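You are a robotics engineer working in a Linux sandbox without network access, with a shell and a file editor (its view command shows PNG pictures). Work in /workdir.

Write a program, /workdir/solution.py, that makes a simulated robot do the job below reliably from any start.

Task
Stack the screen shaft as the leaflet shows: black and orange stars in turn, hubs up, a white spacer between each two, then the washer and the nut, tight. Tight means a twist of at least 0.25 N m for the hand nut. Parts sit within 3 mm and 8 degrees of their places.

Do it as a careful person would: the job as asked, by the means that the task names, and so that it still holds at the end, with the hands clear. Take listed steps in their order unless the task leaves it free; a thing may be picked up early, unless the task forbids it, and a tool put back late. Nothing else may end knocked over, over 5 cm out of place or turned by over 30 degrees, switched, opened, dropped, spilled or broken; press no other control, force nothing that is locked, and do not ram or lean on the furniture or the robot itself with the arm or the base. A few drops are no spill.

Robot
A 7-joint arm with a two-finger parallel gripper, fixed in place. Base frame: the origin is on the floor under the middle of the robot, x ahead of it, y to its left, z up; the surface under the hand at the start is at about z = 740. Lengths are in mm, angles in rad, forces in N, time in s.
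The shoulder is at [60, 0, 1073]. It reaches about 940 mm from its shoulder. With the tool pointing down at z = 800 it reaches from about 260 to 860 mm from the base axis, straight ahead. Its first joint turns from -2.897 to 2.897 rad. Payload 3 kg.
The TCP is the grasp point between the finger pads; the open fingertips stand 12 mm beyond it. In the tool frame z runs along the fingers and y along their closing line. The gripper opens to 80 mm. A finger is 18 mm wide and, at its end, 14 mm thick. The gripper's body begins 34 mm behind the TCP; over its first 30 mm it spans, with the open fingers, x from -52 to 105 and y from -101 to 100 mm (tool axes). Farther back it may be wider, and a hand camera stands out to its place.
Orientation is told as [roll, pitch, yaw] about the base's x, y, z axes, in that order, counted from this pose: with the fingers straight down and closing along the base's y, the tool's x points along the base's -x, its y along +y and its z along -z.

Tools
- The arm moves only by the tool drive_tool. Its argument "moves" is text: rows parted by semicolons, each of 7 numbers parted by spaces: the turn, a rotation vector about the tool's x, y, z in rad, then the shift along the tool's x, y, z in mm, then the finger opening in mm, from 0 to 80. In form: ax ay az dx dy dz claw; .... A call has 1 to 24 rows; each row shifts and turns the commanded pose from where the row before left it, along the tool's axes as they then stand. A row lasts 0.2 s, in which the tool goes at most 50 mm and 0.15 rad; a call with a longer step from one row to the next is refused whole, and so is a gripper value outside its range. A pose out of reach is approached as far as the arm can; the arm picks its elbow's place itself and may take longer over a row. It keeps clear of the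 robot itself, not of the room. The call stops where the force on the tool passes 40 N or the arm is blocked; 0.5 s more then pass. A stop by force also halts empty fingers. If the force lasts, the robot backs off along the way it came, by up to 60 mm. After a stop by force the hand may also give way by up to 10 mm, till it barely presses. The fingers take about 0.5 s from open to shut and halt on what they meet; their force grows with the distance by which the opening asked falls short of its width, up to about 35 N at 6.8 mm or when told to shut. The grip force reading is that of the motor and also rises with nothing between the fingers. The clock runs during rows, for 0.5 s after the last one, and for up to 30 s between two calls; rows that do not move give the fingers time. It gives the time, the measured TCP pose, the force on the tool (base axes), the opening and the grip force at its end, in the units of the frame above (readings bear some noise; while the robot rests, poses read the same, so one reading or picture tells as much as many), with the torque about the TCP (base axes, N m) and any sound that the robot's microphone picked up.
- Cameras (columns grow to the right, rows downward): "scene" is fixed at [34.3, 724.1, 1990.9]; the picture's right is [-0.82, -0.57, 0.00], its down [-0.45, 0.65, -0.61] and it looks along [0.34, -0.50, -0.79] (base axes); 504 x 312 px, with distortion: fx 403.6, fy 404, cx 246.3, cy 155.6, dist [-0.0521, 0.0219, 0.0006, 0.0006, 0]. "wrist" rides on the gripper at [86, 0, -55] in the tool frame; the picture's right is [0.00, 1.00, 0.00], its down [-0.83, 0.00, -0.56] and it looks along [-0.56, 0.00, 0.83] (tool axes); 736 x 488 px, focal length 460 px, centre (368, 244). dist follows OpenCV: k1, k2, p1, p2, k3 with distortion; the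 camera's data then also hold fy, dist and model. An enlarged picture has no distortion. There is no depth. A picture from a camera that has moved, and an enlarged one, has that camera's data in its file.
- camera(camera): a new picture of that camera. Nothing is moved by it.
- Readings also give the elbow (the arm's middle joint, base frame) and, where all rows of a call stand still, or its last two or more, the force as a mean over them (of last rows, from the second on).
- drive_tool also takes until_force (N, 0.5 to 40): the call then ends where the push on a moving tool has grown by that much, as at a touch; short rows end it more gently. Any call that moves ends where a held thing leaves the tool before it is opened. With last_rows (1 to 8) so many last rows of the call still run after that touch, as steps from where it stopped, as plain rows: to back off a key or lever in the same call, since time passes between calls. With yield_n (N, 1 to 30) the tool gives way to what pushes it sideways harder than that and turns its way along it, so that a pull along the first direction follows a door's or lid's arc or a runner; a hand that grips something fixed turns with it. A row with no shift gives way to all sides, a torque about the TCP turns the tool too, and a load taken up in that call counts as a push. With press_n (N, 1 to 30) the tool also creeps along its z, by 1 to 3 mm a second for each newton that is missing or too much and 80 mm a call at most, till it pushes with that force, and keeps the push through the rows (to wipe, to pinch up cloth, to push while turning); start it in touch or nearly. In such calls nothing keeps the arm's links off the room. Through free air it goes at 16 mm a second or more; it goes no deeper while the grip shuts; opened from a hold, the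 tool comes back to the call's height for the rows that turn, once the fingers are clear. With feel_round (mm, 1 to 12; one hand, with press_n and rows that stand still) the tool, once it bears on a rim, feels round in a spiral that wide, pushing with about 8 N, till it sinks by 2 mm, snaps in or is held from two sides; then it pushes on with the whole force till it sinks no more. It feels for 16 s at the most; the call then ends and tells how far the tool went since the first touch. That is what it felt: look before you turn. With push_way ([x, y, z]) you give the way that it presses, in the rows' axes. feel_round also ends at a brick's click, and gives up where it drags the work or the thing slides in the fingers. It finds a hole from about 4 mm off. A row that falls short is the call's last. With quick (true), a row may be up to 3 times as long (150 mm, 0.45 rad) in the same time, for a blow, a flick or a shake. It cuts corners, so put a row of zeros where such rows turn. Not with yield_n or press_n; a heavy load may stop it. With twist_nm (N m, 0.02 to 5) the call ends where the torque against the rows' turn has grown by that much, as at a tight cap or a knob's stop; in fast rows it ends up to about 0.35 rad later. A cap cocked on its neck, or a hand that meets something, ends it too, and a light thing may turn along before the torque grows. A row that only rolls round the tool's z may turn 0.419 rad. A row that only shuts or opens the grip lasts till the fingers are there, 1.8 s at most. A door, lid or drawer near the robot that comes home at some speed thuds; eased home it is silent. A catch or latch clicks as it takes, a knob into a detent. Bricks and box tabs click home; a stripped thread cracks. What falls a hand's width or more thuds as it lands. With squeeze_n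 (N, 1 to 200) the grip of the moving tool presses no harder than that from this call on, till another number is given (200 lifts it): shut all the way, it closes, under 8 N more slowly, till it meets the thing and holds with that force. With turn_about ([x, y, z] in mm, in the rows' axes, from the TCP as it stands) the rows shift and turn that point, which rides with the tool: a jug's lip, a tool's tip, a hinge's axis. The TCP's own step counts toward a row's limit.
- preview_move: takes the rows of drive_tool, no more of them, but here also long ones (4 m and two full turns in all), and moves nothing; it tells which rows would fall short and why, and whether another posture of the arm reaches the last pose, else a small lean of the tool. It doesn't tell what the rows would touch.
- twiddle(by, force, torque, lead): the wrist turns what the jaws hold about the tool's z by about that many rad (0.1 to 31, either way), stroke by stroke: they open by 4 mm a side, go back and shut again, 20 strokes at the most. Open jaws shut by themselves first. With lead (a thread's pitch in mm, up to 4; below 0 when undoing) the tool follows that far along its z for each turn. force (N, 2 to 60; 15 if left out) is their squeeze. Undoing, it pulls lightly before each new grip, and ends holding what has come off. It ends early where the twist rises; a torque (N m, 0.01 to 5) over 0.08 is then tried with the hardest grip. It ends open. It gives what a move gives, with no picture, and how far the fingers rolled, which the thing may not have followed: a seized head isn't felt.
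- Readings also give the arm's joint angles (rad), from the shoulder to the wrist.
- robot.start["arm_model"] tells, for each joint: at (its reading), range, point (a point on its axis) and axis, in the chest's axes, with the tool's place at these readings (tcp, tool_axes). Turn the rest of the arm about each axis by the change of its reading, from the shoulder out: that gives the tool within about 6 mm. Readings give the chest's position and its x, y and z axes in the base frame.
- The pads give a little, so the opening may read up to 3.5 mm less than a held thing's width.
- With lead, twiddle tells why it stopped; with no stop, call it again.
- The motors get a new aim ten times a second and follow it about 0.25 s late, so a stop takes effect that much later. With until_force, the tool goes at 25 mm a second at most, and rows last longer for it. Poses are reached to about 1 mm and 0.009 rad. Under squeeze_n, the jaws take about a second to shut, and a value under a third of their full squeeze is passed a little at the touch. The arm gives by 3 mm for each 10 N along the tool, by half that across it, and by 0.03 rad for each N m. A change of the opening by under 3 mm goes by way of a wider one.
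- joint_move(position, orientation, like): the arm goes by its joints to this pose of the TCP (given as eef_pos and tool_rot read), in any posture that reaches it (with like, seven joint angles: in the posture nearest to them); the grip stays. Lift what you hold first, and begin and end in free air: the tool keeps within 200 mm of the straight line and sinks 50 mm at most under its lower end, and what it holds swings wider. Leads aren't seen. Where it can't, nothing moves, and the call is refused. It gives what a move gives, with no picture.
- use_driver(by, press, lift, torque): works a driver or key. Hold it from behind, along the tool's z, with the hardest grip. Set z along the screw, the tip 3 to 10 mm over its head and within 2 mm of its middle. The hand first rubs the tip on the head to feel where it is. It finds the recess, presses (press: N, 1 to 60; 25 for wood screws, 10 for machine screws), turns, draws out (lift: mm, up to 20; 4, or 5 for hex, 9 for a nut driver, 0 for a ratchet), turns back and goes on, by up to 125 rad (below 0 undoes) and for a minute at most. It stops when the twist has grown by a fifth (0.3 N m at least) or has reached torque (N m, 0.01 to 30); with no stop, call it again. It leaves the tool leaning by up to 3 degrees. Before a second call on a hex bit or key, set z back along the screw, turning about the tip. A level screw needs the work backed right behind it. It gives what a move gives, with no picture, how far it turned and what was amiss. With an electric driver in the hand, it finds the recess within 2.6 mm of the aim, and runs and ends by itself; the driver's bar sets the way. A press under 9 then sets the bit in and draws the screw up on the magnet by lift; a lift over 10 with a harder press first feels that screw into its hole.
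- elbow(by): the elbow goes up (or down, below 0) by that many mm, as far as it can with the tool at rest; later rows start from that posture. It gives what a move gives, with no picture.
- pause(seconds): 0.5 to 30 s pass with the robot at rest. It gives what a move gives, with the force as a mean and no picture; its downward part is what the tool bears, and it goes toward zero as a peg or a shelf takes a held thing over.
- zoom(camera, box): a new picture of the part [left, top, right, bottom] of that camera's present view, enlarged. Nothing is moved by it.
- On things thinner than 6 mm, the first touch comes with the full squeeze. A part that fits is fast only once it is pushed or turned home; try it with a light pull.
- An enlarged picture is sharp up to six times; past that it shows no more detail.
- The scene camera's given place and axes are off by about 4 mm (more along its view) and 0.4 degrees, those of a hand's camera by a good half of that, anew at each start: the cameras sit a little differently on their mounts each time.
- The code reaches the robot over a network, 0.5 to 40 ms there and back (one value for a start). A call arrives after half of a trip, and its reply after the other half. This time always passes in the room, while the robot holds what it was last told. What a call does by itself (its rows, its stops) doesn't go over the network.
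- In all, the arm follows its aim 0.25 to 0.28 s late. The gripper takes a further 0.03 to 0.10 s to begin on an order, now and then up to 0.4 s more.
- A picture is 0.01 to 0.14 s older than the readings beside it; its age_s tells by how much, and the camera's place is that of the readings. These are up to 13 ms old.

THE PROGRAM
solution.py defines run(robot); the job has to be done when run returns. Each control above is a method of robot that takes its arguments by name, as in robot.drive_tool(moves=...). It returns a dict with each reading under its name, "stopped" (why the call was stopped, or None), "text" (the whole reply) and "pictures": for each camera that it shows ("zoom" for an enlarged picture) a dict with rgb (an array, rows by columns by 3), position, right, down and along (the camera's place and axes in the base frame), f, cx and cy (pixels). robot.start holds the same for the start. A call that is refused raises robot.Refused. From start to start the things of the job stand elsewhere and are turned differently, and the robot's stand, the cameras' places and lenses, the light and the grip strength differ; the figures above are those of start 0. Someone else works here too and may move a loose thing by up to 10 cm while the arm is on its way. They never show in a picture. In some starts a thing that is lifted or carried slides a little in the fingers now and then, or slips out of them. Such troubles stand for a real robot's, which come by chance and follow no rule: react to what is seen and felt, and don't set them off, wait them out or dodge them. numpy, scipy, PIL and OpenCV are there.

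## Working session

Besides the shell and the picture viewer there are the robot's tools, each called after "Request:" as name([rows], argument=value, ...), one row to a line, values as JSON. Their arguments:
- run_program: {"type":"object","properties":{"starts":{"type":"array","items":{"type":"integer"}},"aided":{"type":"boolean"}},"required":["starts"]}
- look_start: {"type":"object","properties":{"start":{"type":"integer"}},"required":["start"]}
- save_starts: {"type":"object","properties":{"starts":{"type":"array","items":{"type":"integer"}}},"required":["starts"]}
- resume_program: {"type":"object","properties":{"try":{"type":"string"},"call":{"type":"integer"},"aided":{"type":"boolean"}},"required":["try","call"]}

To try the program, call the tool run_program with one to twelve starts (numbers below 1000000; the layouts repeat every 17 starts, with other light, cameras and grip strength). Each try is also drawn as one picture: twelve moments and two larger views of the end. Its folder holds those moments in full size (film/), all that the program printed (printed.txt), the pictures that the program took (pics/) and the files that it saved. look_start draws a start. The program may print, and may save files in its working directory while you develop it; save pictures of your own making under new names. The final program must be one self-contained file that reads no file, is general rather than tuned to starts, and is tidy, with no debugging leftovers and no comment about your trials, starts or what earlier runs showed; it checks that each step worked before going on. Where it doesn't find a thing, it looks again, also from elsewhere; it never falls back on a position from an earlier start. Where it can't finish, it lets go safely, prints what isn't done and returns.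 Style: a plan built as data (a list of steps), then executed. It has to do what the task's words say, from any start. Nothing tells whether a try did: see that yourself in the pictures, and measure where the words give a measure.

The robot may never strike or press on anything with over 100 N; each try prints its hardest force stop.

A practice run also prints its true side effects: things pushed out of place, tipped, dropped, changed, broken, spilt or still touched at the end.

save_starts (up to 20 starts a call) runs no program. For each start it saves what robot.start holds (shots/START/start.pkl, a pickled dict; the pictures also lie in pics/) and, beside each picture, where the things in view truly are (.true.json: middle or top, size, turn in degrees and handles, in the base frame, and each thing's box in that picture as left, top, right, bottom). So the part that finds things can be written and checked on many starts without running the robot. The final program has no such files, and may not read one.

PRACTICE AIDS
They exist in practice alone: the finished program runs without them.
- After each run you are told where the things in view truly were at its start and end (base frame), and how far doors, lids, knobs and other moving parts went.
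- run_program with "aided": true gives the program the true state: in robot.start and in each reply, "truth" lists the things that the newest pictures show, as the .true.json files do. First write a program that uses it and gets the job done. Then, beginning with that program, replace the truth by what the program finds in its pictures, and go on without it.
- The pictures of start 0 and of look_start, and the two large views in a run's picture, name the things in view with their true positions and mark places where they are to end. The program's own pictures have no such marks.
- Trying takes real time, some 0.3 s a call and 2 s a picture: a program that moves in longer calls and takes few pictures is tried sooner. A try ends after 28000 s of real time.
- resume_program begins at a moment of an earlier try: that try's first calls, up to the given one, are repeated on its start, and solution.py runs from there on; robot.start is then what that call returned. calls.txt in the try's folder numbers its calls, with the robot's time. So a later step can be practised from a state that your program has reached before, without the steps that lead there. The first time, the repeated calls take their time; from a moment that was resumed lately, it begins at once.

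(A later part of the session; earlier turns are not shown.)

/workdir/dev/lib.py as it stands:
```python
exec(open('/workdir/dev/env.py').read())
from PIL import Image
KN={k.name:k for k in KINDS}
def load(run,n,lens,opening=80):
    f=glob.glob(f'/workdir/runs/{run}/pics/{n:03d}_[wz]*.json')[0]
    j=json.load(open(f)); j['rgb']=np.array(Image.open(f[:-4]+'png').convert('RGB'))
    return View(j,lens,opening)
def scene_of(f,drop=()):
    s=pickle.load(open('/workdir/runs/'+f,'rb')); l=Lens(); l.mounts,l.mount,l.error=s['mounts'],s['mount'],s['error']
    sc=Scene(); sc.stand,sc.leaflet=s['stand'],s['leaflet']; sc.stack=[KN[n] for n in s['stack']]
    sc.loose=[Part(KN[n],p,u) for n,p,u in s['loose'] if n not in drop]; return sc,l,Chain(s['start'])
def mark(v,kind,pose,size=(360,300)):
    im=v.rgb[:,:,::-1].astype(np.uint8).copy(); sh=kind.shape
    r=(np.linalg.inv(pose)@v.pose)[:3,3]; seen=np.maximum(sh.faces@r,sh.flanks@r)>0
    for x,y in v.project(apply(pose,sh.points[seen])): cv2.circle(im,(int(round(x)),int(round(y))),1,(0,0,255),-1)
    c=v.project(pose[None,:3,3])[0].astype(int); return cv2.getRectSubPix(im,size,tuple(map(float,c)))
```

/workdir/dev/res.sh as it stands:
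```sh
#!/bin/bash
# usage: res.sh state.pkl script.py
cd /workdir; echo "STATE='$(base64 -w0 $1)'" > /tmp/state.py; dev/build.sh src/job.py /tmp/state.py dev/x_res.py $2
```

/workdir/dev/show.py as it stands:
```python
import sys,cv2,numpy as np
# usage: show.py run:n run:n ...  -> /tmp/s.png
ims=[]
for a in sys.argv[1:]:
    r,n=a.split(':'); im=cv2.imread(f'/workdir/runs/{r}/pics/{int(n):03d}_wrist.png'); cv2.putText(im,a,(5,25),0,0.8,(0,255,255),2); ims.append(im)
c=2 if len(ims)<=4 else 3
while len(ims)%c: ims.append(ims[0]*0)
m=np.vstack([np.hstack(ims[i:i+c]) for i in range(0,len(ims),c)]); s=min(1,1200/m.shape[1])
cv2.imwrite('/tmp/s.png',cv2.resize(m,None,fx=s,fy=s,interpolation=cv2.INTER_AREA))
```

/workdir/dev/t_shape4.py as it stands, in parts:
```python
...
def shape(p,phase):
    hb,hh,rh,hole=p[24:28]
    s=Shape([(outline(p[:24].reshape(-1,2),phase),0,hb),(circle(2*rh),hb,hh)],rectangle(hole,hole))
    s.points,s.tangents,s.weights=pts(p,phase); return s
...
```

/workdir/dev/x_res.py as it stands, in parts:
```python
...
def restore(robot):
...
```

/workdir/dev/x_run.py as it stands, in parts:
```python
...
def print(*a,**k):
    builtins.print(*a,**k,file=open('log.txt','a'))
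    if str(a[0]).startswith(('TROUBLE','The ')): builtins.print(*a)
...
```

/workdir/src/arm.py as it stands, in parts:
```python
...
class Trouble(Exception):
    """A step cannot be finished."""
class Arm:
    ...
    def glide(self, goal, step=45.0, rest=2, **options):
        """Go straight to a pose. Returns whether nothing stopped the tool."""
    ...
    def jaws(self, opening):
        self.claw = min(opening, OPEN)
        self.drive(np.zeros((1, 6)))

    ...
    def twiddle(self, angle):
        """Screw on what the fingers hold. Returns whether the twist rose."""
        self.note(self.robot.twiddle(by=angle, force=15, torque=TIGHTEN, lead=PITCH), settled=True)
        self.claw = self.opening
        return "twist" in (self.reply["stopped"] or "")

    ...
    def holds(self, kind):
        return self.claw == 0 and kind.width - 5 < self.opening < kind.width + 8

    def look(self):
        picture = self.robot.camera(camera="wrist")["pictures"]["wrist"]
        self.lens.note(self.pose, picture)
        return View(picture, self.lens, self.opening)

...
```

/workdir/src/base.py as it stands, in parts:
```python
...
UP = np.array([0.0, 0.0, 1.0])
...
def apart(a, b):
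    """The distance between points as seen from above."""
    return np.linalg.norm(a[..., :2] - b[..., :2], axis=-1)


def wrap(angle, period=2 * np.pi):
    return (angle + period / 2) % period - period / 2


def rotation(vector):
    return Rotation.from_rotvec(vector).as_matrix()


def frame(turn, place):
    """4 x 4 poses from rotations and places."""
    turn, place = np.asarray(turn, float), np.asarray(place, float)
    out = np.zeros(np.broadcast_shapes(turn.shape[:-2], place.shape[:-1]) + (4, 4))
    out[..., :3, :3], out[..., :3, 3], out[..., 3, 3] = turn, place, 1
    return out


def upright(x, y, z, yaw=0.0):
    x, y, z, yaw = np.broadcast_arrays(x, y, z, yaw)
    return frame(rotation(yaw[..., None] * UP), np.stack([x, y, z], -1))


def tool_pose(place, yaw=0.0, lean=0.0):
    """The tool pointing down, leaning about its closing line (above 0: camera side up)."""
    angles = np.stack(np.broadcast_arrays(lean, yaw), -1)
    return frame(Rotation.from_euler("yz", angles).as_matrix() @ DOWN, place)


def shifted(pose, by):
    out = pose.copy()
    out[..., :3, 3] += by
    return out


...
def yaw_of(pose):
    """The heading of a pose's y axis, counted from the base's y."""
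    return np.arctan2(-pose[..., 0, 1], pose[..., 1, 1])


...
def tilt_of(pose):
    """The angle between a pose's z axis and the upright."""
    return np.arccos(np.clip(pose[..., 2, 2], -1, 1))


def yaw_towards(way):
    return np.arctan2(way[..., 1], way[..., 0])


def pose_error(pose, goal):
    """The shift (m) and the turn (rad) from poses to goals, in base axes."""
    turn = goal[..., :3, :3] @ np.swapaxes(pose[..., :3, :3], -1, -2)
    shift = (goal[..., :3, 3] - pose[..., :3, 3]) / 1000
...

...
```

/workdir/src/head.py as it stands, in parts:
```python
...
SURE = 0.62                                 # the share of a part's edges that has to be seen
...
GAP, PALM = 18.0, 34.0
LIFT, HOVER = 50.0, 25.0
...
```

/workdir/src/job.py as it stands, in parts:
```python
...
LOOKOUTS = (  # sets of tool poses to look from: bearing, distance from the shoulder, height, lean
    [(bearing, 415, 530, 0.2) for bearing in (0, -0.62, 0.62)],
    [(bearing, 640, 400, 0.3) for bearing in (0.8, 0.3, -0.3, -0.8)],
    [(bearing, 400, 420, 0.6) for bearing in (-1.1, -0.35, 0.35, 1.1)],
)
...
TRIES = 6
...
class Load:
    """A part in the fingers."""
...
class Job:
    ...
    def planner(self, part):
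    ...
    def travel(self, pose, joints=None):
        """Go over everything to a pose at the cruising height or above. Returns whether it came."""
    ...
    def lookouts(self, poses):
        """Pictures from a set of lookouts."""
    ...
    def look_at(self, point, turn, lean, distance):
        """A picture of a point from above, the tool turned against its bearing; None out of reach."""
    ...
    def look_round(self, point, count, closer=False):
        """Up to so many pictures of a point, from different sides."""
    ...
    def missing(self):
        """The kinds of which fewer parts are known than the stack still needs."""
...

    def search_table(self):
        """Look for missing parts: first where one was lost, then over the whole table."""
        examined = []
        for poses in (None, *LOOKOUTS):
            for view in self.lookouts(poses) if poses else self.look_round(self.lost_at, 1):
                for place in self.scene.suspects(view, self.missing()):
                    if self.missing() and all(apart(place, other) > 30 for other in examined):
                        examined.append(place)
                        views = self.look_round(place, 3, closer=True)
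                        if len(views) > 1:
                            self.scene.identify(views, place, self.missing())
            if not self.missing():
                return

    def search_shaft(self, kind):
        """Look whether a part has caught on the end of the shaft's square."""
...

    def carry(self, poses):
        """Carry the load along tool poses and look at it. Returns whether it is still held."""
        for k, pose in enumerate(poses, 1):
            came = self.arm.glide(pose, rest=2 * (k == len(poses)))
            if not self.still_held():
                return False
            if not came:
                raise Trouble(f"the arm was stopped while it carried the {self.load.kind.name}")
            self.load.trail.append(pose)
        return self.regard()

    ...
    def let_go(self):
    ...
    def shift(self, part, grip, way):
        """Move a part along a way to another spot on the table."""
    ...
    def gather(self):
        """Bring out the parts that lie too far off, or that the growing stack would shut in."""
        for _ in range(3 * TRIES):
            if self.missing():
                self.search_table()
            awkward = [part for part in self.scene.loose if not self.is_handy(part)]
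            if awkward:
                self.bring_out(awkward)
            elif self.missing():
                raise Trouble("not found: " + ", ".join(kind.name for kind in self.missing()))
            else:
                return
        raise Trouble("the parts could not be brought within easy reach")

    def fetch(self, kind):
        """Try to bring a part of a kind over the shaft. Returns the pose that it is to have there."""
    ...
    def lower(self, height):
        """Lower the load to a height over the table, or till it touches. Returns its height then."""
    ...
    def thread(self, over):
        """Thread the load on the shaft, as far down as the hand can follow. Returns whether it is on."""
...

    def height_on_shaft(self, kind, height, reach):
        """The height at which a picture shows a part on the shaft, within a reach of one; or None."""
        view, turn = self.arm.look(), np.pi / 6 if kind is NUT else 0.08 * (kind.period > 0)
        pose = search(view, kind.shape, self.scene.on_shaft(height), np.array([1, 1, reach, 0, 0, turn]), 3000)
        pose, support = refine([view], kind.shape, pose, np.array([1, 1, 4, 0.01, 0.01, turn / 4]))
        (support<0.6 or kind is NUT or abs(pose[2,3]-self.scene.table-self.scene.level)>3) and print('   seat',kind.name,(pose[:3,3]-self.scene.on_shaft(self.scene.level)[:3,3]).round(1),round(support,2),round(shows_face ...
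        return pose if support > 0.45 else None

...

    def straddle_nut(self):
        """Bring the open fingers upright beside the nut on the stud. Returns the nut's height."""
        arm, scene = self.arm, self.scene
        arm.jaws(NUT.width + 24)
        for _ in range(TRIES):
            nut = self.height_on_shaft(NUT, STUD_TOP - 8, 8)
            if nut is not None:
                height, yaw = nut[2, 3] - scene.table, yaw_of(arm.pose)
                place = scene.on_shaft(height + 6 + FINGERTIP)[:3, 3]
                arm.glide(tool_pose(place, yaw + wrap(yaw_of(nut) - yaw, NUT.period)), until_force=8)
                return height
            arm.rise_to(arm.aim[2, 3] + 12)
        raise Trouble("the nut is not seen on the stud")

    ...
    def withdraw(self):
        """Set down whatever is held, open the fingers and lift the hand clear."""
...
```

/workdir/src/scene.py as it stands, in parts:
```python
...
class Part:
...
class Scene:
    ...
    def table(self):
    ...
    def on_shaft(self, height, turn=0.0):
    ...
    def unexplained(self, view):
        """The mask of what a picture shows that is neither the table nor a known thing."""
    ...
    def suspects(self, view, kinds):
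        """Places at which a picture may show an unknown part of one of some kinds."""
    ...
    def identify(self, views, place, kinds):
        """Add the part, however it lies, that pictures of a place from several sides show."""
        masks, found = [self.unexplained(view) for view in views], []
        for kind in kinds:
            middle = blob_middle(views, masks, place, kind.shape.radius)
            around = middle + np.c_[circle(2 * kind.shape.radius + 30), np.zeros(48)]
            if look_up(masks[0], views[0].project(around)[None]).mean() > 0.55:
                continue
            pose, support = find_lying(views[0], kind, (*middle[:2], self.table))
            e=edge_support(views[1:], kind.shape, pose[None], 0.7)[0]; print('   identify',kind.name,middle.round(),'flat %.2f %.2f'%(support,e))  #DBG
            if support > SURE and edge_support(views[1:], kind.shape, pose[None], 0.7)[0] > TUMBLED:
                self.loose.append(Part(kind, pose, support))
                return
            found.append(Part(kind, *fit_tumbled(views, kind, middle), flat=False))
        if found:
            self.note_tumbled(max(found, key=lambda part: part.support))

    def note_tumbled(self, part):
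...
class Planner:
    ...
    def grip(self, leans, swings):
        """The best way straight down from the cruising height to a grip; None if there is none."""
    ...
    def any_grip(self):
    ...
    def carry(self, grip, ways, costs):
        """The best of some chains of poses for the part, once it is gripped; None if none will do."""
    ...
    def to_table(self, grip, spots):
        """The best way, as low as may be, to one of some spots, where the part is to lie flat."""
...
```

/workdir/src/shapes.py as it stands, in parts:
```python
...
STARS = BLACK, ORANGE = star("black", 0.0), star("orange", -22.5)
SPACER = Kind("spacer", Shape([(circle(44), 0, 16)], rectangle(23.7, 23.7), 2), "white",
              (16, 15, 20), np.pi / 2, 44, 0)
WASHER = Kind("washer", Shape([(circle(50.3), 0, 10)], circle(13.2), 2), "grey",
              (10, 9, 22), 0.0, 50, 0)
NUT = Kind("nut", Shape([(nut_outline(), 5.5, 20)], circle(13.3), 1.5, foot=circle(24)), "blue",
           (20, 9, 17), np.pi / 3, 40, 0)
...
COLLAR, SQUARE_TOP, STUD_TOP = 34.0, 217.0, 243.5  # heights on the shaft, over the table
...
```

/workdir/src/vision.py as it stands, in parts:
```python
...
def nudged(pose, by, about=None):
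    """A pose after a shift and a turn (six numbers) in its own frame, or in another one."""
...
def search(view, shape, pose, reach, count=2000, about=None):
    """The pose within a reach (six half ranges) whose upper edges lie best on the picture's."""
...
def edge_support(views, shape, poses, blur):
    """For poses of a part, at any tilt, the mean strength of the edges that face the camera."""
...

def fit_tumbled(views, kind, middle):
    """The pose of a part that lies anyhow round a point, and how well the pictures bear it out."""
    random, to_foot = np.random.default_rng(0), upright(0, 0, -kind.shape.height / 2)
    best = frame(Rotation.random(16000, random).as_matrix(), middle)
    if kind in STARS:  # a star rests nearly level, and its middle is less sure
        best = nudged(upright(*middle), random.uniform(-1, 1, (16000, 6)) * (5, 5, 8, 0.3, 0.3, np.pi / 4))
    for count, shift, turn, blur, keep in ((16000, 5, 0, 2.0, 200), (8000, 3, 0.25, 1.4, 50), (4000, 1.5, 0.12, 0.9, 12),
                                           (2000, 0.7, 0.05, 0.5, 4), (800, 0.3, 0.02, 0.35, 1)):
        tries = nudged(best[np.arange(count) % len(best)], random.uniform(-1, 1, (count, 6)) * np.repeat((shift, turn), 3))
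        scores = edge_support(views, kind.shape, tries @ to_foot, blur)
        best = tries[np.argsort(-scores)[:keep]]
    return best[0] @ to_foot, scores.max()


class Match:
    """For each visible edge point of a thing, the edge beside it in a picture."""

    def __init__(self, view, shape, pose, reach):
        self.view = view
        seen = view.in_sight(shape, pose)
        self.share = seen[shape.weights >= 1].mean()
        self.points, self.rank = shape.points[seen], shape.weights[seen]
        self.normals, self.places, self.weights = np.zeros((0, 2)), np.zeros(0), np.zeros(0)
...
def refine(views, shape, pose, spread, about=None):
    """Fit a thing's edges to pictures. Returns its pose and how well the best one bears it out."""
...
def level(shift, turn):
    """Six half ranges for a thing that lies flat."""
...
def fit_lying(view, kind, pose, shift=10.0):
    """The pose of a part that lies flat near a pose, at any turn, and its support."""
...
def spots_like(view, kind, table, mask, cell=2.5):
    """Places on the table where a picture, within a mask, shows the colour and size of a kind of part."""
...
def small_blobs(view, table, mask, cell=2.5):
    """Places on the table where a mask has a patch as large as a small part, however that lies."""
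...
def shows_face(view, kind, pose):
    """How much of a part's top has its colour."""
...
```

View /workdir/runs/033_start8/film.png

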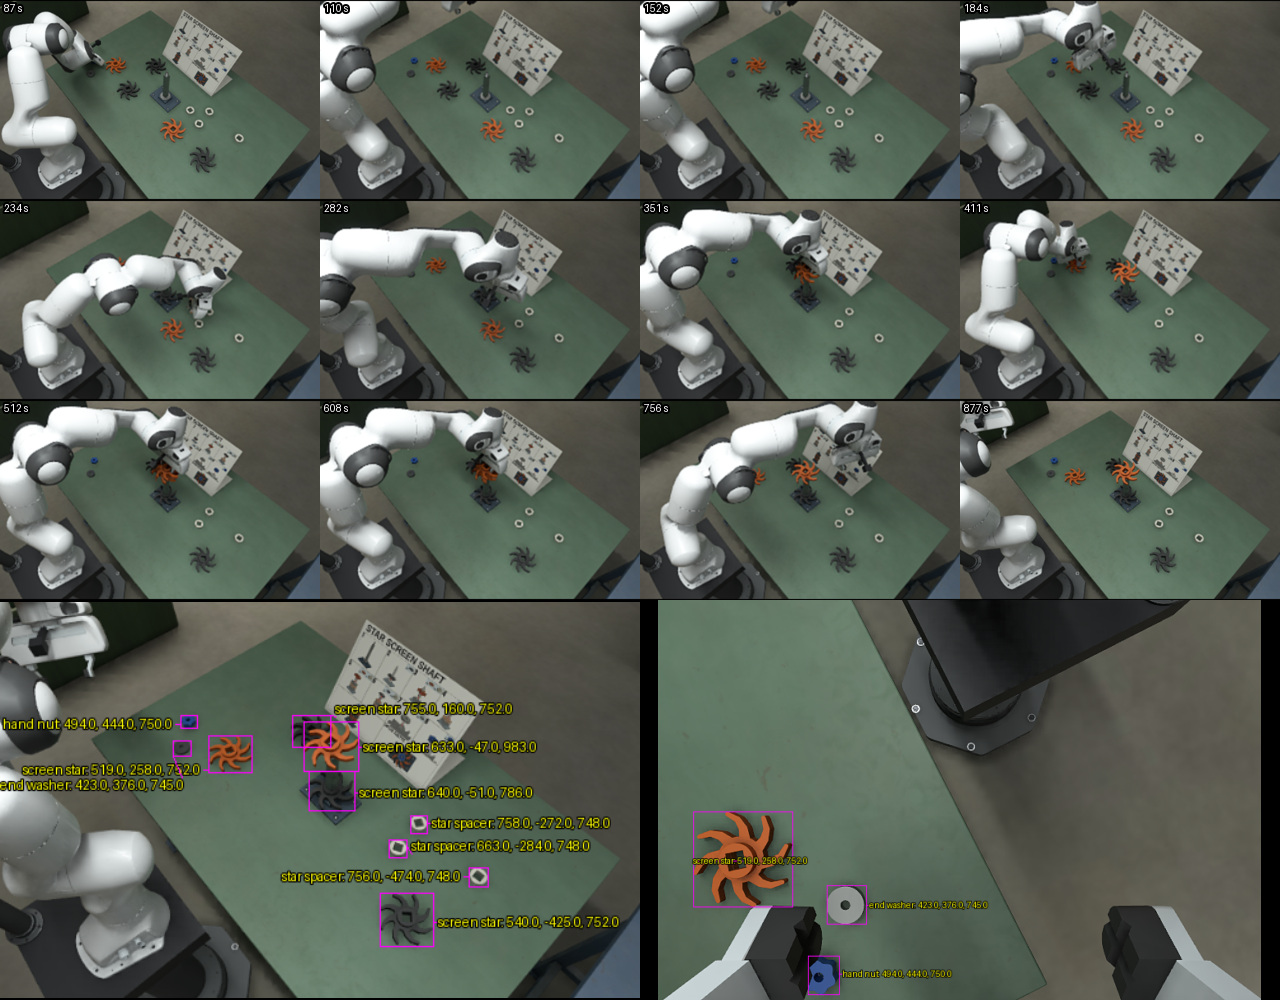

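```bash
cd /workdir; grep -n "camera" runs/033_start8/calls.txt | awk '$2>236 && $2<256 || $2>720 && $2<731'; python - <<'E'
import json,glob
for f in sorted(glob.glob('/workdir/runs/033_start8/pics/*_wrist.json')):
    j=json.load(open(f)); p=j['position']
    if 500<p[0]<760 and -160<p[1]<60: print(f[-14:-11],[round(x) for x in p],end='; ')
E
```

```text
133:133 237.9 s camera
138:138 244.6 s camera
142:142 252.0 s camera
144:144 253.7 s camera
443:443 721.4 s camera
447:447 729.5 s camera
119 [517, -72, 1152]; 138 [625, -134, 1090]; 143 [666, -131, 1099]; 148 [634, -156, 962]; 150 [635, -156, 874]; 159 [580, -18, 1102]; 164 [573, -55, 1121]; 188 [563, -16, 1153]; 203 [555, -67, 1089]; 209 [554, -41, 1099]; 211 [554, -41, 1065]; 213 [554, -39, 1139]; 238 [553, -52, 1092]; 247 [552, -52, 1089]; 255 [555, -52, 1090]; 265 [557, -48, 1092]; 288 [554, -53, 1090]; 296 [553, -52, 1089]; 305 [557, -51, 1092]; 314 [556, -48, 1093]; 337 [555, -53, 1091]; 345 [555, -53, 1091]; 354 [561, -52, 1097]; 362 [562, -48, 1096]; 385 [551, -52, 1090]; 394 [552, -51, 1089]; 402 [555, -51, 1091]; 411 [558, -45, 1093]; 433 [554, -68, 1091]; 442 [553, -68, 1089]; 450 [555, -66, 1089]; 459 [555, -63, 1088]; 486 [564, 56, 1153]; 493 [549, -30, 1186]; 497 [592, -9, 1154]; 506 [592, -68, 1153]; 516 [532, 11, 1153]; 532 [576, -97, 1153]; 541 [546, 54, 1153]; 544 [718, -126, 1153]; 562 [693, -113, 1153]; 
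```

```bash
cd /workdir; python dev/show.py 033_start8:188 033_start8:164 033_start8:493 033_start8:486
```

```text
(no output)
```

View /tmp/s.png

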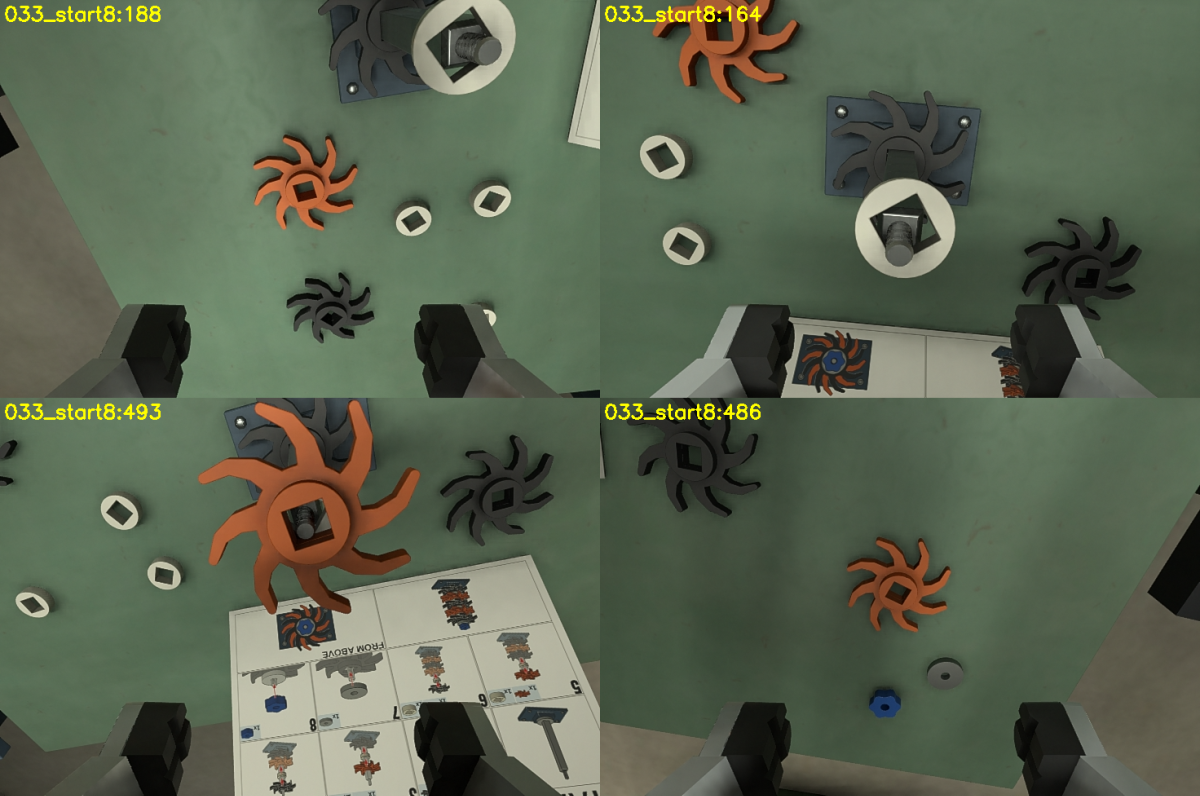

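```bash
cd /workdir; python - <<'E'
def sub(f,a,b):
    s=open(f).read(); assert s.count(a)==1,(f,a,s.count(a)); open(f,'w').write(s.replace(a,b))
def cut(f,a,b,new):
    s=open(f).read(); i=s.index(a); j=s.index(b,i); open(f,'w').write(s[:i]+new+s[j:])
V,S,J='src/vision.py','src/scene.py','src/job.py'
cut(J,'    def search_table(self):','    def carry(self, poses):','''    def search_shaft(self):
        """Look whether a missing part has caught on the end of the shaft's square."""
        for kind in set(self.missing()) - {WASHER, NUT}:
            middle = self.scene.on_shaft(SQUARE_TOP + kind.shape.height / 2)[:3, 3]
            views = self.look_round(middle, 3, closer=True)
            self.scene.note_tumbled(Part(kind, *fit_tumbled(views, kind, middle), flat=False))

    def search_table(self):
        """Look for missing parts: first where one was lost, then over the whole table."""
        examined = []
        for poses in (None, *LOOKOUTS):
            if not self.missing():
                return
            for view in self.lookouts(poses) if poses else self.look_round(self.lost_at, 1):
                for place in self.scene.suspects(view, self.missing()):
                    if self.missing() and all(apart(place, other) > 30 for other in examined):
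                        examined.append(place)
                        self.scene.identify(self.look_round(place, 3, closer=True), place, self.missing())

    def still_there(self, part):
        """Look at a flat-lying part from near by and correct its pose. Returns whether it is seen."""
        view, kind, before = self.arm.look(), part.kind, part.pose
        pose, support = refine([view], kind.shape, before, level(3, 0.1 * (kind.period > 0)))
        if support < 0.7 or kind is NUT:
            pose, support = fit_lying(view, kind, before, 12 if support < 0.7 else 2)
        (support<0.7 or abs(pose-part.pose)[:2,3].max()>3) and print('   look',part.kind.name,(pose-part.pose)[:2,3].round(1),round(support,2),self.arm.reply['time'])  #DBG
        if support < SURE - 0.1:
            return False
        turn = wrap(yaw_of(pose) - yaw_of(before), kind.period) if kind.period else 0
        part.pose = frame(before[:3, :3] @ rotation(turn * UP), pose[:3, 3])
        return True

    # -- handling a part

    def reach_for(self, part, grip):
        """Bring the open fingers down on both sides of a part. Returns whether they are there."""
        arm, (top, planned) = self.arm, grip.poses
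        hold, end = np.linalg.inv(part.pose) @ planned, planned
        if not self.travel(top, grip.first_joints):
            return False
        arm.claw = part.kind.width + GAP
        for height in (130, 40) if part.flat else ():
            if not arm.glide(shifted(end, height * UP)) or not self.still_there(part):
                return False
            end = part.pose @ hold
            if np.any(np.abs(pose_error(planned, end)) > (0.008, 0.008, 0.008, 0.1, 0.1, 0.2)):
                return False
        if not arm.glide(shifted(end, (np.ptp(part.heights) + 2 - part.kind.shoulder) * UP)):
            return False
        touched = not arm.glide(end, until_force=5)
        above = arm.pose[2, 3] - end[2, 3]
        print('   pick',part.kind.name,'dz %.1f'%above,touched,arm.reply['time'],end='')  #DBG
        if touched or above < -1:  # the tips must not scrape as they shut
            arm.glide(shifted(arm.aim, 1.5 * UP))
        return above < (3 if part.flat else 9)

    def pick(self, part, grip):
        """Grip a lying part. Returns whether it is held; if not, it has to be found anew."""
        arm, kind = self.arm, part.kind
        self.scene.loose.remove(part)
        self.lost_at = part.place
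        if not self.reach_for(part, grip):
            return False
        arm.jaws(0)
        print('',arm.opening,arm.reply['wrist_force'])  #DBG
        if not arm.holds(kind):
            print('   pick missed',arm.opening)  #DBG
            arm.jaws(kind.width + GAP)
            return False
        grasp = np.linalg.inv(arm.pose) @ part.pose
        grasp[1, 3] = 0
        self.load = Load(kind, grasp, part.pose, part.flat, [])
        return True

''')
sub(J,'''            if self.missing():
                self.search_table()
            awkward''','''            if self.lost_at is not None and self.is_at_shaft(self.lost_at):
                self.search_shaft()
            self.search_table()
            awkward''')
cut(J,'    def height_on_shaft(self','    def straddle_nut(self):','''    def fit_on_shaft(self, view, kind, height, reach):
        """The pose in which a picture shows a part on the shaft, within a reach of a height; or None."""
        turn = np.pi / 6 if kind is NUT else 0.08 * (kind.period > 0)
        pose = search(view, kind.shape, self.scene.on_shaft(height), np.array([1, 1, reach, 0, 0, turn]), 3000)
        pose, support = refine([view], kind.shape, pose, np.array([1, 1, 4, 0.01, 0.01, turn / 4]))
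        print('   seat',kind.name,(pose[:3,3]-self.scene.on_shaft(self.scene.level)[:3,3]).round(1),round(support,2),round(float(shows_face(view,kind,pose)),2))  #DBG
        return pose if support > 0.45 and shows_face(view, kind, pose) > 0.25 else None

    def is_seated(self, kind):
        """Whether a part of a kind is seen, from aslant, to lie on top of the stack."""
        seat = self.scene.on_shaft(self.scene.level)[:3, 3]
        for turn in (0, 1.0, -1.0):
            view = self.look_at(seat, turn, -0.1, 400)
            pose = view and self.fit_on_shaft(view, kind, self.scene.level, 3)
            if pose is not None and abs(pose[2, 3] - seat[2]) < 4:
                return True
        return False

    def see_nut(self):
        """The pose of the nut on the stud, seen from above it; or None."""
        return self.fit_on_shaft(self.arm.look(), NUT, STUD_TOP - 8, 8)

    def is_at_shaft(self, place):
        return apart(place, self.scene.stand[:3, 3]) < 60

    def stack(self, kind):
        """Thread a part on the shaft and let it settle on the stack."""
        for _ in range(2 * TRIES):
            over = self.fetch(kind)
            if over is not None and self.thread(over):
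                self.let_go()
            if self.is_at_shaft(self.arm.pose[:3, 3]) and self.is_seated(kind):
                self.scene.stack.append(kind)
                return
        raise Trouble(f"the {kind.name} could not be put on the shaft")

    def start_nut(self):
        """Set the nut on the stud and give it a first turn."""
        for _ in range(2 * TRIES):
            over = self.fetch(NUT)
            if over is not None and self.thread(over):
                self.load = None
                self.arm.twiddle(2 * np.pi)
            if self.is_at_shaft(self.arm.pose[:3, 3]) and self.see_nut() is not None:
                return
        raise Trouble("the nut could not be set on the stud")

''')
sub(J,"nut = self.height_on_shaft(NUT, STUD_TOP - 8, 8)","nut = self.see_nut()")
sub(S,'''        masks, found = [self.unexplained(view) for view in views], []
        for kind in kinds:''','''        masks, found = [self.unexplained(view) for view in views], []
        for kind in kinds if len(views) > 1 else ():''')
E
cat > dev/x_hang.py <<'E'
VERBOSE=False
def run(robot):
    job=restore(robot); arm=job.arm; sc=job.scene
    job.overview=job.lookouts(LOOKOUTS[0])
    real=job.thread
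    def bad(over,turn):
        job.thread=real
        arm.glide(shifted(over@upright(1,1,0,turn),(8-HOVER)*UP)@np.linalg.inv(job.load.grasp))
        print('hang',job.lower(SQUARE_TOP+6)); return True
    for kind,turn in ((BLACK,0.75),(SPACER,0.6),(ORANGE,-0.7)):
        job.thread=lambda over:bad(over,turn)
        try: job.stack(kind)
        except Trouble as e: print('TROUBLE',e); break
    job.withdraw()
E
dev/res.sh runs/026_start8/state01.pkl dev/x_hang.py
```

```text
(no output)
```

Request:
resume_program(try="026_start8", call=45)

```text
start 8: the program ran to its end; ended at 495 s after 253 calls; force stops 0; side effects: none; picture: runs/034_start8/film.png
truly, at the start (base frame, mm): screen star middle [519.0, 130.0, 752.0], turned -105.0 degrees; star spacer middle [686.0, -198.0, 748.0], turned -100.0 degrees; screen star middle [539.0, -218.0, 752.0], turned -86.0 degrees; star spacer middle [758.0, -272.0, 748.0], turned -119.0 degrees; screen star middle [540.0, -425.0, 752.0], turned -137.0 degrees; star spacer middle [663.0, -284.0, 748.0], turned -61.0 degrees; screen star middle [575.0, 328.0, 752.0], turned -105.0 degrees; star spacer middle [756.0, -474.0, 748.0], turned -84.0 degrees; screen star middle [755.0, 160.0, 752.0], turned -178.0 degrees; end washer middle [767.0, 15.0, 745.0], turned -110.0 degrees; hand nut middle [803.0, 314.0, 750.0], turned -69.0 degrees
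truly, at the end (base frame, mm): screen star middle [640.0, -50.0, 786.0], turned -90.0 degrees; screen star middle [640.0, -50.0, 826.0], turned -90.0 degrees; star spacer middle [758.0, -272.0, 748.0], turned -119.0 degrees; screen star middle [540.0, -425.0, 752.0], turned -137.0 degrees; star spacer middle [663.0, -284.0, 748.0], turned -61.0 degrees; screen star middle [575.0, 328.0, 752.0], turned -105.0 degrees; star spacer middle [756.0, -474.0, 748.0], turned -84.0 degrees; screen star middle [755.0, 160.0, 752.0], turned -178.0 degrees; end washer middle [423.0, 376.0, 745.0], turned -67.0 degrees
29.] room 3.19 slack 0.25 swing 0 cost 0.41 yaw 0.89 lean 0.00 over 0 of 482 carry room 1.00 slack 0.26 cost 1.83  817.0
   pick black star dz 0.4 False 240.0 45.4 [0.4, -0.8, -0.1]
   t 254.2 [640.1, -50.3, 955.9] err [0.8, 0.1, 2.4, 0.0, -4.0, 1.1] F [-0.3, 0.0, -0.4] T [0.01, 0.01, -0.03] w 64.2 None ['heard: thud']
   seat black star [ 0.4  0.4 -0.2] 0.82 0.79
  fetch spacer [ 686. -199.] room 1.56 slack 0.86 swing 0 cost 0.91 yaw -0.70 lean 0.30 over 34 of 499 carry room 1.04 slack 0.90 cost 1.68  807.0
   pick spacer dz -0.2 False 269.7 42.7 [-1.0, -0.4, -1.2]
hang 222.63674724782538
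   seat spacer [-1.8 -0.1  1.4] 0.31 0.0
   seat spacer [-0.5 -1.7 -4.9] 0.26 0.0
   seat spacer [-1.  -1.  -2.8] 0.33 0.0
   stray spacer [633.9 -49.  963.1] tilt 0.22 support 0.66
  bring out spacer [634. -49.] room 1.01 slack 0.98 swing 0 cost 3.00 yaw -0.12 lean 0.00 [439.  30.]
   pick spacer dz -0.3 False 319.0 43.3 [-0.3, 0.4, 0.2]
   identify spacer [438.  26. 746.] flat 0.99 0.71
  fetch spacer [439.  30.] room 3.18 slack 0.25 swing 0 cost 0.41 yaw 0.92 lean 0.00 over 0 of 510 carry room 1.04 slack 0.27 cost 1.83  804.0
   pick spacer dz -0.6 False 356.3 42.5 [0.8, -0.8, 0.6]
   thread spacer None [  0.5  -0.7 213.4] 200 [-1.2, 1.6, 1.4]
   thread spacer {'press_n': 6, 'yield_n': 2} [  1.   -0.2 199.8] 200 [1.6, 2.8, 0.6]
   seat spacer [-0.9  0.8  2.6] 0.8 0.7
  fetch orange star [ 538. -219.] room 3.39 slack 0.73 swing 0 cost 0.00 yaw 0.43 lean 0.00 over 0 of 475 carry room 1.00 slack 0.56 cost 1.41  817.0
   pick orange star dz -0.5 False 385.3 45.1 [-0.8, 0.8, 0.6]
hang 222.51401762046407
   seat orange star [-0.6 -0.6 -4.2] 0.25 0.0
   seat orange star [0.3 0.7 0.5] 0.23 0.0
   seat orange star [ 0.5 -0.5 -4. ] 0.24 0.0
   stray orange star [638.7 -44.6 967.4] tilt 0.18 support 0.64
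  bring out orange star [639. -45.] room 1.31 slack 1.01 swing 0 cost 0.94 yaw 1.67 lean 0.00 [ 454. -170.]
   pick orange star dz 1.1 False 438.3 45.1 [0.1, 0.2, 0.3]
   identify orange star [ 452. -164.  744.] flat 0.95 0.69
  fetch orange star [ 453. -164.] room 4.93 slack 0.39 swing 0 cost 0.00 yaw 0.41 lean 0.00 over 0 of 477 carry room 1.00 slack 0.40 cost 1.45  817.0
   pick orange star dz -0.1 False 475.1 44.9 [0.0, 0.0, -0.3]
   held orange star [ 0.  -0.   3.5] [ 0.  -0.  -0.8] 0.93 44.7
   t 489.2 [639.6, -49.6, 955.0] err [0.1, 0.7, 1.5, -2.3, -1.7, 2.2] F [-1.2, -0.3, 0.0] T [0.02, 0.0, 0.04] w 64.7 None ['heard: thud']
   seat orange star [ 1.1  0.5 -0.4] 0.83 1.0
```

```bash
cd /workdir; sed -i 's/abs(pose\[2, 3\] - seat\[2\]) < 4/abs(pose[2, 3] - seat[2]) < 5/' src/job.py
cat > dev/x_rim.py <<'E'
VERBOSE=False
def tip(job,part):
    """dev: grip at lean 0.8, set down at lean -0.75, which stands the part on its rim"""
    pl=job.planner(part); best=None
    yaw=yaw_towards(part.place-job.arm.chain.shoulder)+np.pi/2
    global grips
    keep=grips
    def g(part,leans):
        p,c=keep(part,leans); return p,c+3*np.abs(wrap(yaw_of(p)-yaw))
    grips=g; grip=pl.grip(((0.8,0),),8); grips=keep
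    print('tip',grip.dbg)
    assert job.pick(part,grip)
    arm=job.arm; arm.glide(shifted(arm.aim,120*UP))
    y=yaw_of(arm.aim); p=arm.aim[:3,3].copy()
    print(arm.glide(tool_pose(p,y,-0.72)),arm.reply['text'][-200:] if arm.reply['stopped'] else '')
    p[2]=job.scene.table+40; arm.glide(tool_pose(p,y,-0.72)); p[2]-=25; arm.glide(tool_pose(p,y,-0.72),until_force=3)
    job.let_go(); print('left at',arm.pose[:3,3])
def run(robot):
    job=restore(robot); arm=job.arm; sc=job.scene
    job.overview=job.lookouts(LOOKOUTS[0])
    for p in sc.loose: p.handy=True
    for kind,xy in ((WASHER,(423,376)),(SPACER,(663,-284))):
        part=min(sc.loose,key=lambda p:apart(p.place,np.array(xy)))
        if kind is SPACER:
            pl=job.planner(part); grip=pl.any_grip(); job.shift(part,grip,pl.to_table(grip,np.array([(380,-380,sc.table)]))); part=sc.loose[-1]
        tip(job,part)
        try: job.gather()
        except Trouble as e: print('TROUBLE',e); break
    job.withdraw()
E
dev/res.sh runs/026_start8/state01.pkl dev/x_rim.py
```

```text
(no output)
```

Request:
resume_program(try="026_start8", call=45)

```text
start 8: the program ran to its end; ended at 506 s after 290 calls; force stops 0; side effects: none; picture: runs/035_start8/film.png
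truly, at the start (base frame, mm): screen star middle [519.0, 130.0, 752.0], turned -105.0 degrees; star spacer middle [686.0, -198.0, 748.0], turned -100.0 degrees; screen star middle [539.0, -218.0, 752.0], turned -86.0 degrees; star spacer middle [758.0, -272.0, 748.0], turned -119.0 degrees; screen star middle [540.0, -425.0, 752.0], turned -137.0 degrees; star spacer middle [663.0, -284.0, 748.0], turned -61.0 degrees; screen star middle [575.0, 328.0, 752.0], turned -105.0 degrees; star spacer middle [756.0, -474.0, 748.0], turned -84.0 degrees; screen star middle [755.0, 160.0, 752.0], turned -178.0 degrees; end washer middle [767.0, 15.0, 745.0], turned -110.0 degrees; hand nut middle [803.0, 314.0, 750.0], turned -69.0 degrees
truly, at the end (base frame, mm): screen star middle [519.0, 130.0, 752.0], turned -105.0 degrees; star spacer middle [686.0, -198.0, 748.0], turned -100.0 degrees; screen star middle [539.0, -218.0, 752.0], turned -86.0 degrees; star spacer middle [758.0, -272.0, 748.0], turned -119.0 degrees; screen star middle [540.0, -425.0, 752.0], turned -137.0 degrees; star spacer middle [663.0, -284.0, 748.0], turned -61.0 degrees; screen star middle [576.0, 327.0, 752.0], turned -105.0 degrees; star spacer middle [756.0, -474.0, 748.0], turned -84.0 degrees; screen star middle [755.0, 160.0, 752.0], turned -178.0 degrees; end washer middle [411.0, 380.0, 765.0], turned -135.0 degrees; hand nut middle [494.0, 444.0, 750.0], turned -45.0 degrees
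tip room 4.23 slack 0.87 swing 0 cost 1.67 yaw 2.35 lean 0.80 q [ 1.25  0.68 -0.26  2.08 -0.86  0.85 -0.59]
   pick washer dz -1.0 False 107.9 49.0 [-0.2, -0.8, -0.2]
True 
left at [423.2 376.4 772.1]
   identify washer [295. 732. 738.] flat 0.00 0.01
   stray washer [291.3 736.9 742.7] tilt 1.20 support 0.01
   identify washer [410. 379. 783.] flat 0.00 0.08
   stray washer [408.4 378.  783.7] tilt 1.56 support 0.27
   refused it found no way there; nothing moved
   identify washer [ 177. -330.  738.] flat 0.09 0.03
   stray washer [ 188.8 -334.7  742.7] tilt 0.58 support 0.05
   refused it found no way there; nothing moved
   refused it found no way there; nothing moved
   refused it found no way there; nothing moved
   refused it found no way there; nothing moved
   refused it found no way there; nothing moved
TROUBLE not found: washer
```

```bash
cd /workdir; ls runs/035_start8/pics | grep png | tr '\n' ' '; grep -c . runs/035_start8/calls.txt; cat > /tmp/m.py <<'E'
import sys,cv2,glob,numpy as np
ims=[]
for a in sys.argv[1:]:
    r,n=a.split(':'); im=cv2.imread(glob.glob(f'/workdir/runs/{r}/pics/{int(n):03d}_[wz]*.png')[0]); cv2.putText(im,a,(5,25),0,0.8,(0,255,255),2); ims.append(im)
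c=2 if len(ims)<=4 else 3
while len(ims)%c: ims.append(ims[0]*0)
m=np.vstack([np.hstack(ims[i:i+c]) for i in range(0,len(ims),c)]); s=min(1,1200/m.shape[1])
cv2.imwrite('/tmp/s.png',cv2.resize(m,None,fx=s,fy=s,interpolation=cv2.INTER_AREA))
E
cp /tmp/m.py dev/show.py
```

```text
061_wrist.png 063_wrist.png 065_wrist.png 069_wrist.png 071_wrist.png 086_wrist.png 089_wrist.png 090_zoom.png 092_wrist.png 093_zoom.png 095_wrist.png 096_zoom.png 099_wrist.png 100_zoom.png 102_wrist.png 103_zoom.png 106_wrist.png 107_zoom.png 109_wrist.png 110_zoom.png 112_wrist.png 113_zoom.png 116_wrist.png 117_zoom.png 119_wrist.png 120_zoom.png 122_wrist.png 123_zoom.png 126_wrist.png 127_zoom.png 129_wrist.png 130_zoom.png 132_wrist.png 133_zoom.png 135_wrist.png 136_zoom.png 139_wrist.png 140_zoom.png 142_wrist.png 143_zoom.png 145_wrist.png 146_zoom.png 149_wrist.png 151_wrist.png 153_wrist.png 155_wrist.png 156_zoom.png 159_wrist.png 160_zoom.png 162_wrist.png 163_zoom.png 165_wrist.png 166_zoom.png 168_wrist.png 169_zoom.png 172_wrist.png 173_zoom.png 175_wrist.png 176_zoom.png 178_wrist.png 179_zoom.png 181_wrist.png 182_zoom.png 185_wrist.png 186_zoom.png 188_wrist.png 189_zoom.png 191_wrist.png 192_zoom.png 194_wrist.png 195_zoom.png 199_wrist.png 200_zoom.png 202_wrist.png 203_zoom.png 205_wrist.png 206_zoom.png 209_wrist.png 210_zoom.png 212_wrist.png 214_wrist.png 216_wrist.png 218_wrist.png 220_wrist.png 221_zoom.png 224_wrist.png 225_zoom.png 227_wrist.png 228_zoom.png 230_wrist.png 231_zoom.png 233_wrist.png 234_zoom.png 237_wrist.png 238_zoom.png 240_wrist.png 241_zoom.png 243_wrist.png 244_zoom.png 246_wrist.png 247_zoom.png 249_wrist.png 250_zoom.png 253_wrist.png 254_zoom.png 256_wrist.png 257_zoom.png 259_wrist.png 260_zoom.png 262_wrist.png 263_zoom.png 265_wrist.png 266_zoom.png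 268_wrist.png 269_zoom.png 272_wrist.png 273_zoom.png 275_wrist.png 276_zoom.png 278_wrist.png 279_zoom.png 281_wrist.png 282_zoom.png 284_wrist.png 285_zoom.png 288_wrist.png 289_zoom.png 291_wrist.png 292_zoom.png 294_wrist.png 296_wrist.png 298_wrist.png 300_wrist.png 303_wrist.png 304_zoom.png 307_wrist.png 308_zoom.png 310_wrist.png 311_zoom.png 313_wrist.png 314_zoom.png 316_wrist.png 317_zoom.png 320_wrist.png 321_zoom.png 323_wrist.png 324_zoom.png 327_wrist.png 328_zoom.png 331_wrist.png 332_zoom.png 335_wrist.png 336_zoom.png 338_wrist.png 339_zoom.png 341_wrist.png 342_zoom.png 344_wrist.png 345_zoom.png 347_wrist.png 348_zoom.png 351_wrist.png 352_zoom.png 355_wrist.png 356_zoom.png 358_wrist.png 359_zoom.png 361_wrist.png 362_zoom.png 364_wrist.png 365_zoom.png 368_wrist.png 369_zoom.png 371_wrist.png 372_zoom.png 329
```

```bash
cd /workdir; python dev/show.py 035_start8:{86,90,93,96,100,110,120,130,140}
```

```text
(no output)
```

View /tmp/s.png

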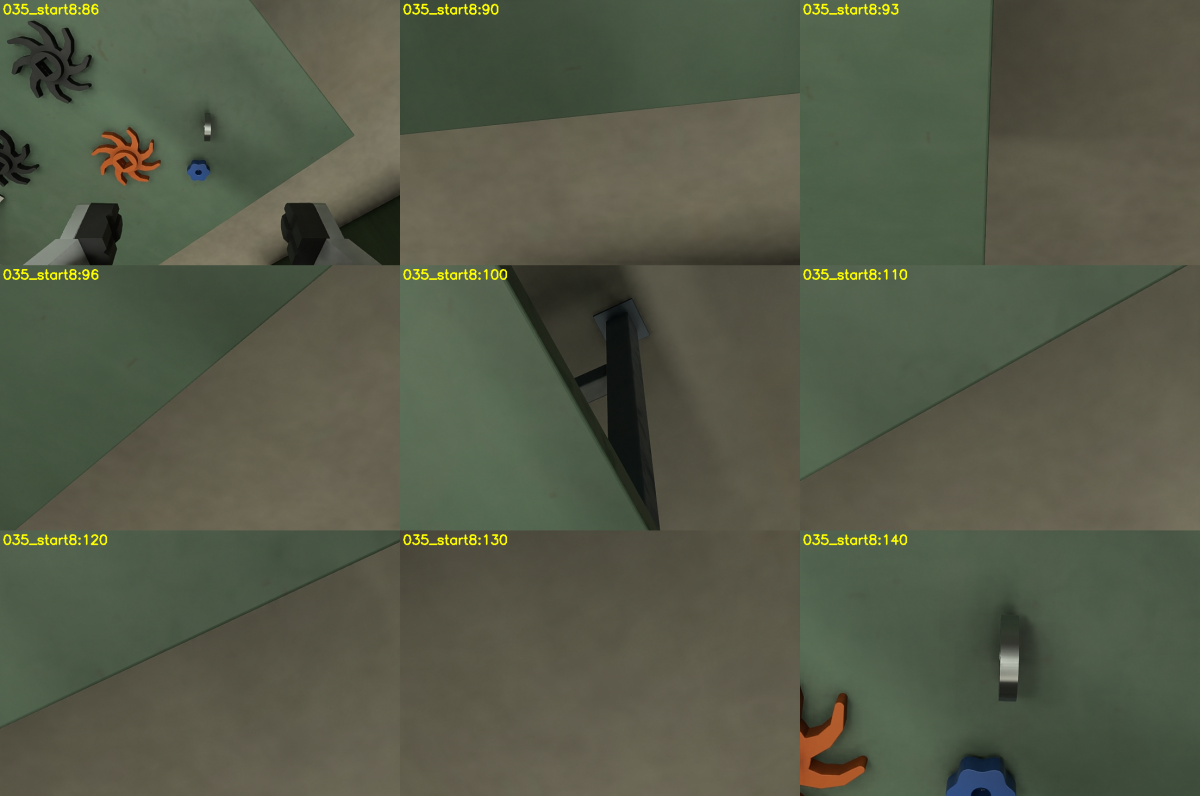

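```bash
cd /workdir; python - <<'E'
def sub(f,a,b):
    s=open(f).read(); assert s.count(a)==1,(f,a,s.count(a)); open(f,'w').write(s.replace(a,b))
def cut(f,a,b,new):
    s=open(f).read(); i=s.index(a); j=s.index(b,i); open(f,'w').write(s[:i]+new+s[j:])
V,S,J='src/vision.py','src/scene.py','src/job.py'
cut(V,'def fit_tumbled(','class Match:','''def fit_tumbled(views, kind, middle, floor):
    """The pose of a part that lies anyhow near a point, and how well the pictures bear it out.

    It may rest on a floor, or on something higher."""
    shape, random, count = kind.shape, np.random.default_rng(0), 30000
    if kind in STARS:  # a star rests nearly level, and its middle is less sure
        best = nudged(upright(*middle), random.uniform(-1, 1, (count, 6)) * (5, 5, 8, 0.3, 0.3, np.pi / 4))
    else:
        best = frame(Rotation.random(count, random).as_matrix(), middle)
        tilt = tilt_of(best[::2])
        best[::2, 2, 3] = floor + shape.radius * np.sin(tilt) + shape.height / 2 * np.abs(np.cos(tilt))
    to_foot = upright(0, 0, -shape.height / 2)
    for shift, turn, blur, keep in ((5, 0, 2.0, 200), (3, 0.25, 1.4, 50), (1.5, 0.12, 0.9, 12),
                                    (0.7, 0.05, 0.5, 4), (0.3, 0.02, 0.35, 1)):
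        nudges = random.uniform(-1, 1, (count, 6)) * np.repeat((shift, turn), 3)
        tries = nudged(best[np.arange(count) % len(best)], nudges)
        scores = edge_support(views, shape, tries @ to_foot, blur)
        best, count = tries[np.argsort(-scores)[:keep]], int(0.4 * count)
    return best[0] @ to_foot, scores.max()


''')
sub(S,"fit_tumbled(views, kind, middle)","fit_tumbled(views, kind, middle, self.table)")
sub(J,'''            middle = self.scene.on_shaft(SQUARE_TOP + kind.shape.height / 2)[:3, 3]
            views = self.look_round(middle, 3, closer=True)
            self.scene.note_tumbled(Part(kind, *fit_tumbled(views, kind, middle), flat=False))
''','''            end = self.scene.on_shaft(SQUARE_TOP)[:3, 3]
            middle = end + kind.shape.height / 2 * UP
            fit = fit_tumbled(self.look_round(middle, 3, closer=True), kind, middle, end[2])
            self.scene.note_tumbled(Part(kind, *fit, flat=False))
''')
E
cat > /tmp/t.py <<'E'
exec(open("/workdir/dev/lib.py").read())
sc,l,ch=scene_of('026_start8/state01.pkl',('washer',))
for n in (86,149,151,153,212,214,216,218):
    v=load('035_start8',n,l,68); m=sc.unexplained(v)
    print(n,[p[:2].round().tolist() for p in spots_like(v,WASHER,sc.table,m)],[p[:2].round().tolist() for p in small_blobs(v,sc.table,m)])
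vs=[load('035_start8',n,l,68) for n in (140,143,146)]
t=time.time(); sc.identify(vs,np.array([410,380,754.]),[WASHER]); print(time.time()-t)
p=sc.loose[-1]
cv2.imwrite('/tmp/s.png',np.vstack([np.hstack([mark(v,WASHER,p.pose) for v in vs])]))
E
python /tmp/t.py
```

```text
86 [[735.0, 610.0], [432.0, 612.0], [212.0, 315.0], [372.0, 612.0], [335.0, 772.0]] [[420.0, 385.0]]
149 [[1098.0, -622.0], [1015.0, 608.0], [1048.0, 608.0], [990.0, 600.0]] []
151 [[838.0, -715.0], [685.0, -715.0], [265.0, -715.0], [335.0, -718.0], [475.0, -715.0], [215.0, -302.0]] []
153 [[908.0, 615.0], [215.0, 298.0]] [[415.0, 380.0]]
212 [[1095.0, 418.0], [215.0, 545.0]] []
214 [[698.0, 610.0]] []
216 [[880.0, -715.0], [855.0, -705.0]] []
218 [[795.0, -718.0], [302.0, -715.0], [218.0, -538.0], [378.0, -718.0], [215.0, -665.0], [252.0, -718.0]] [[662.0, -715.0], [592.0, -715.0]]
   identify washer [410. 380. 782.] flat 0.00 0.07
   stray washer [410.5 380.4 766.1] tilt 1.57 support 0.52
10.732655763626099
```

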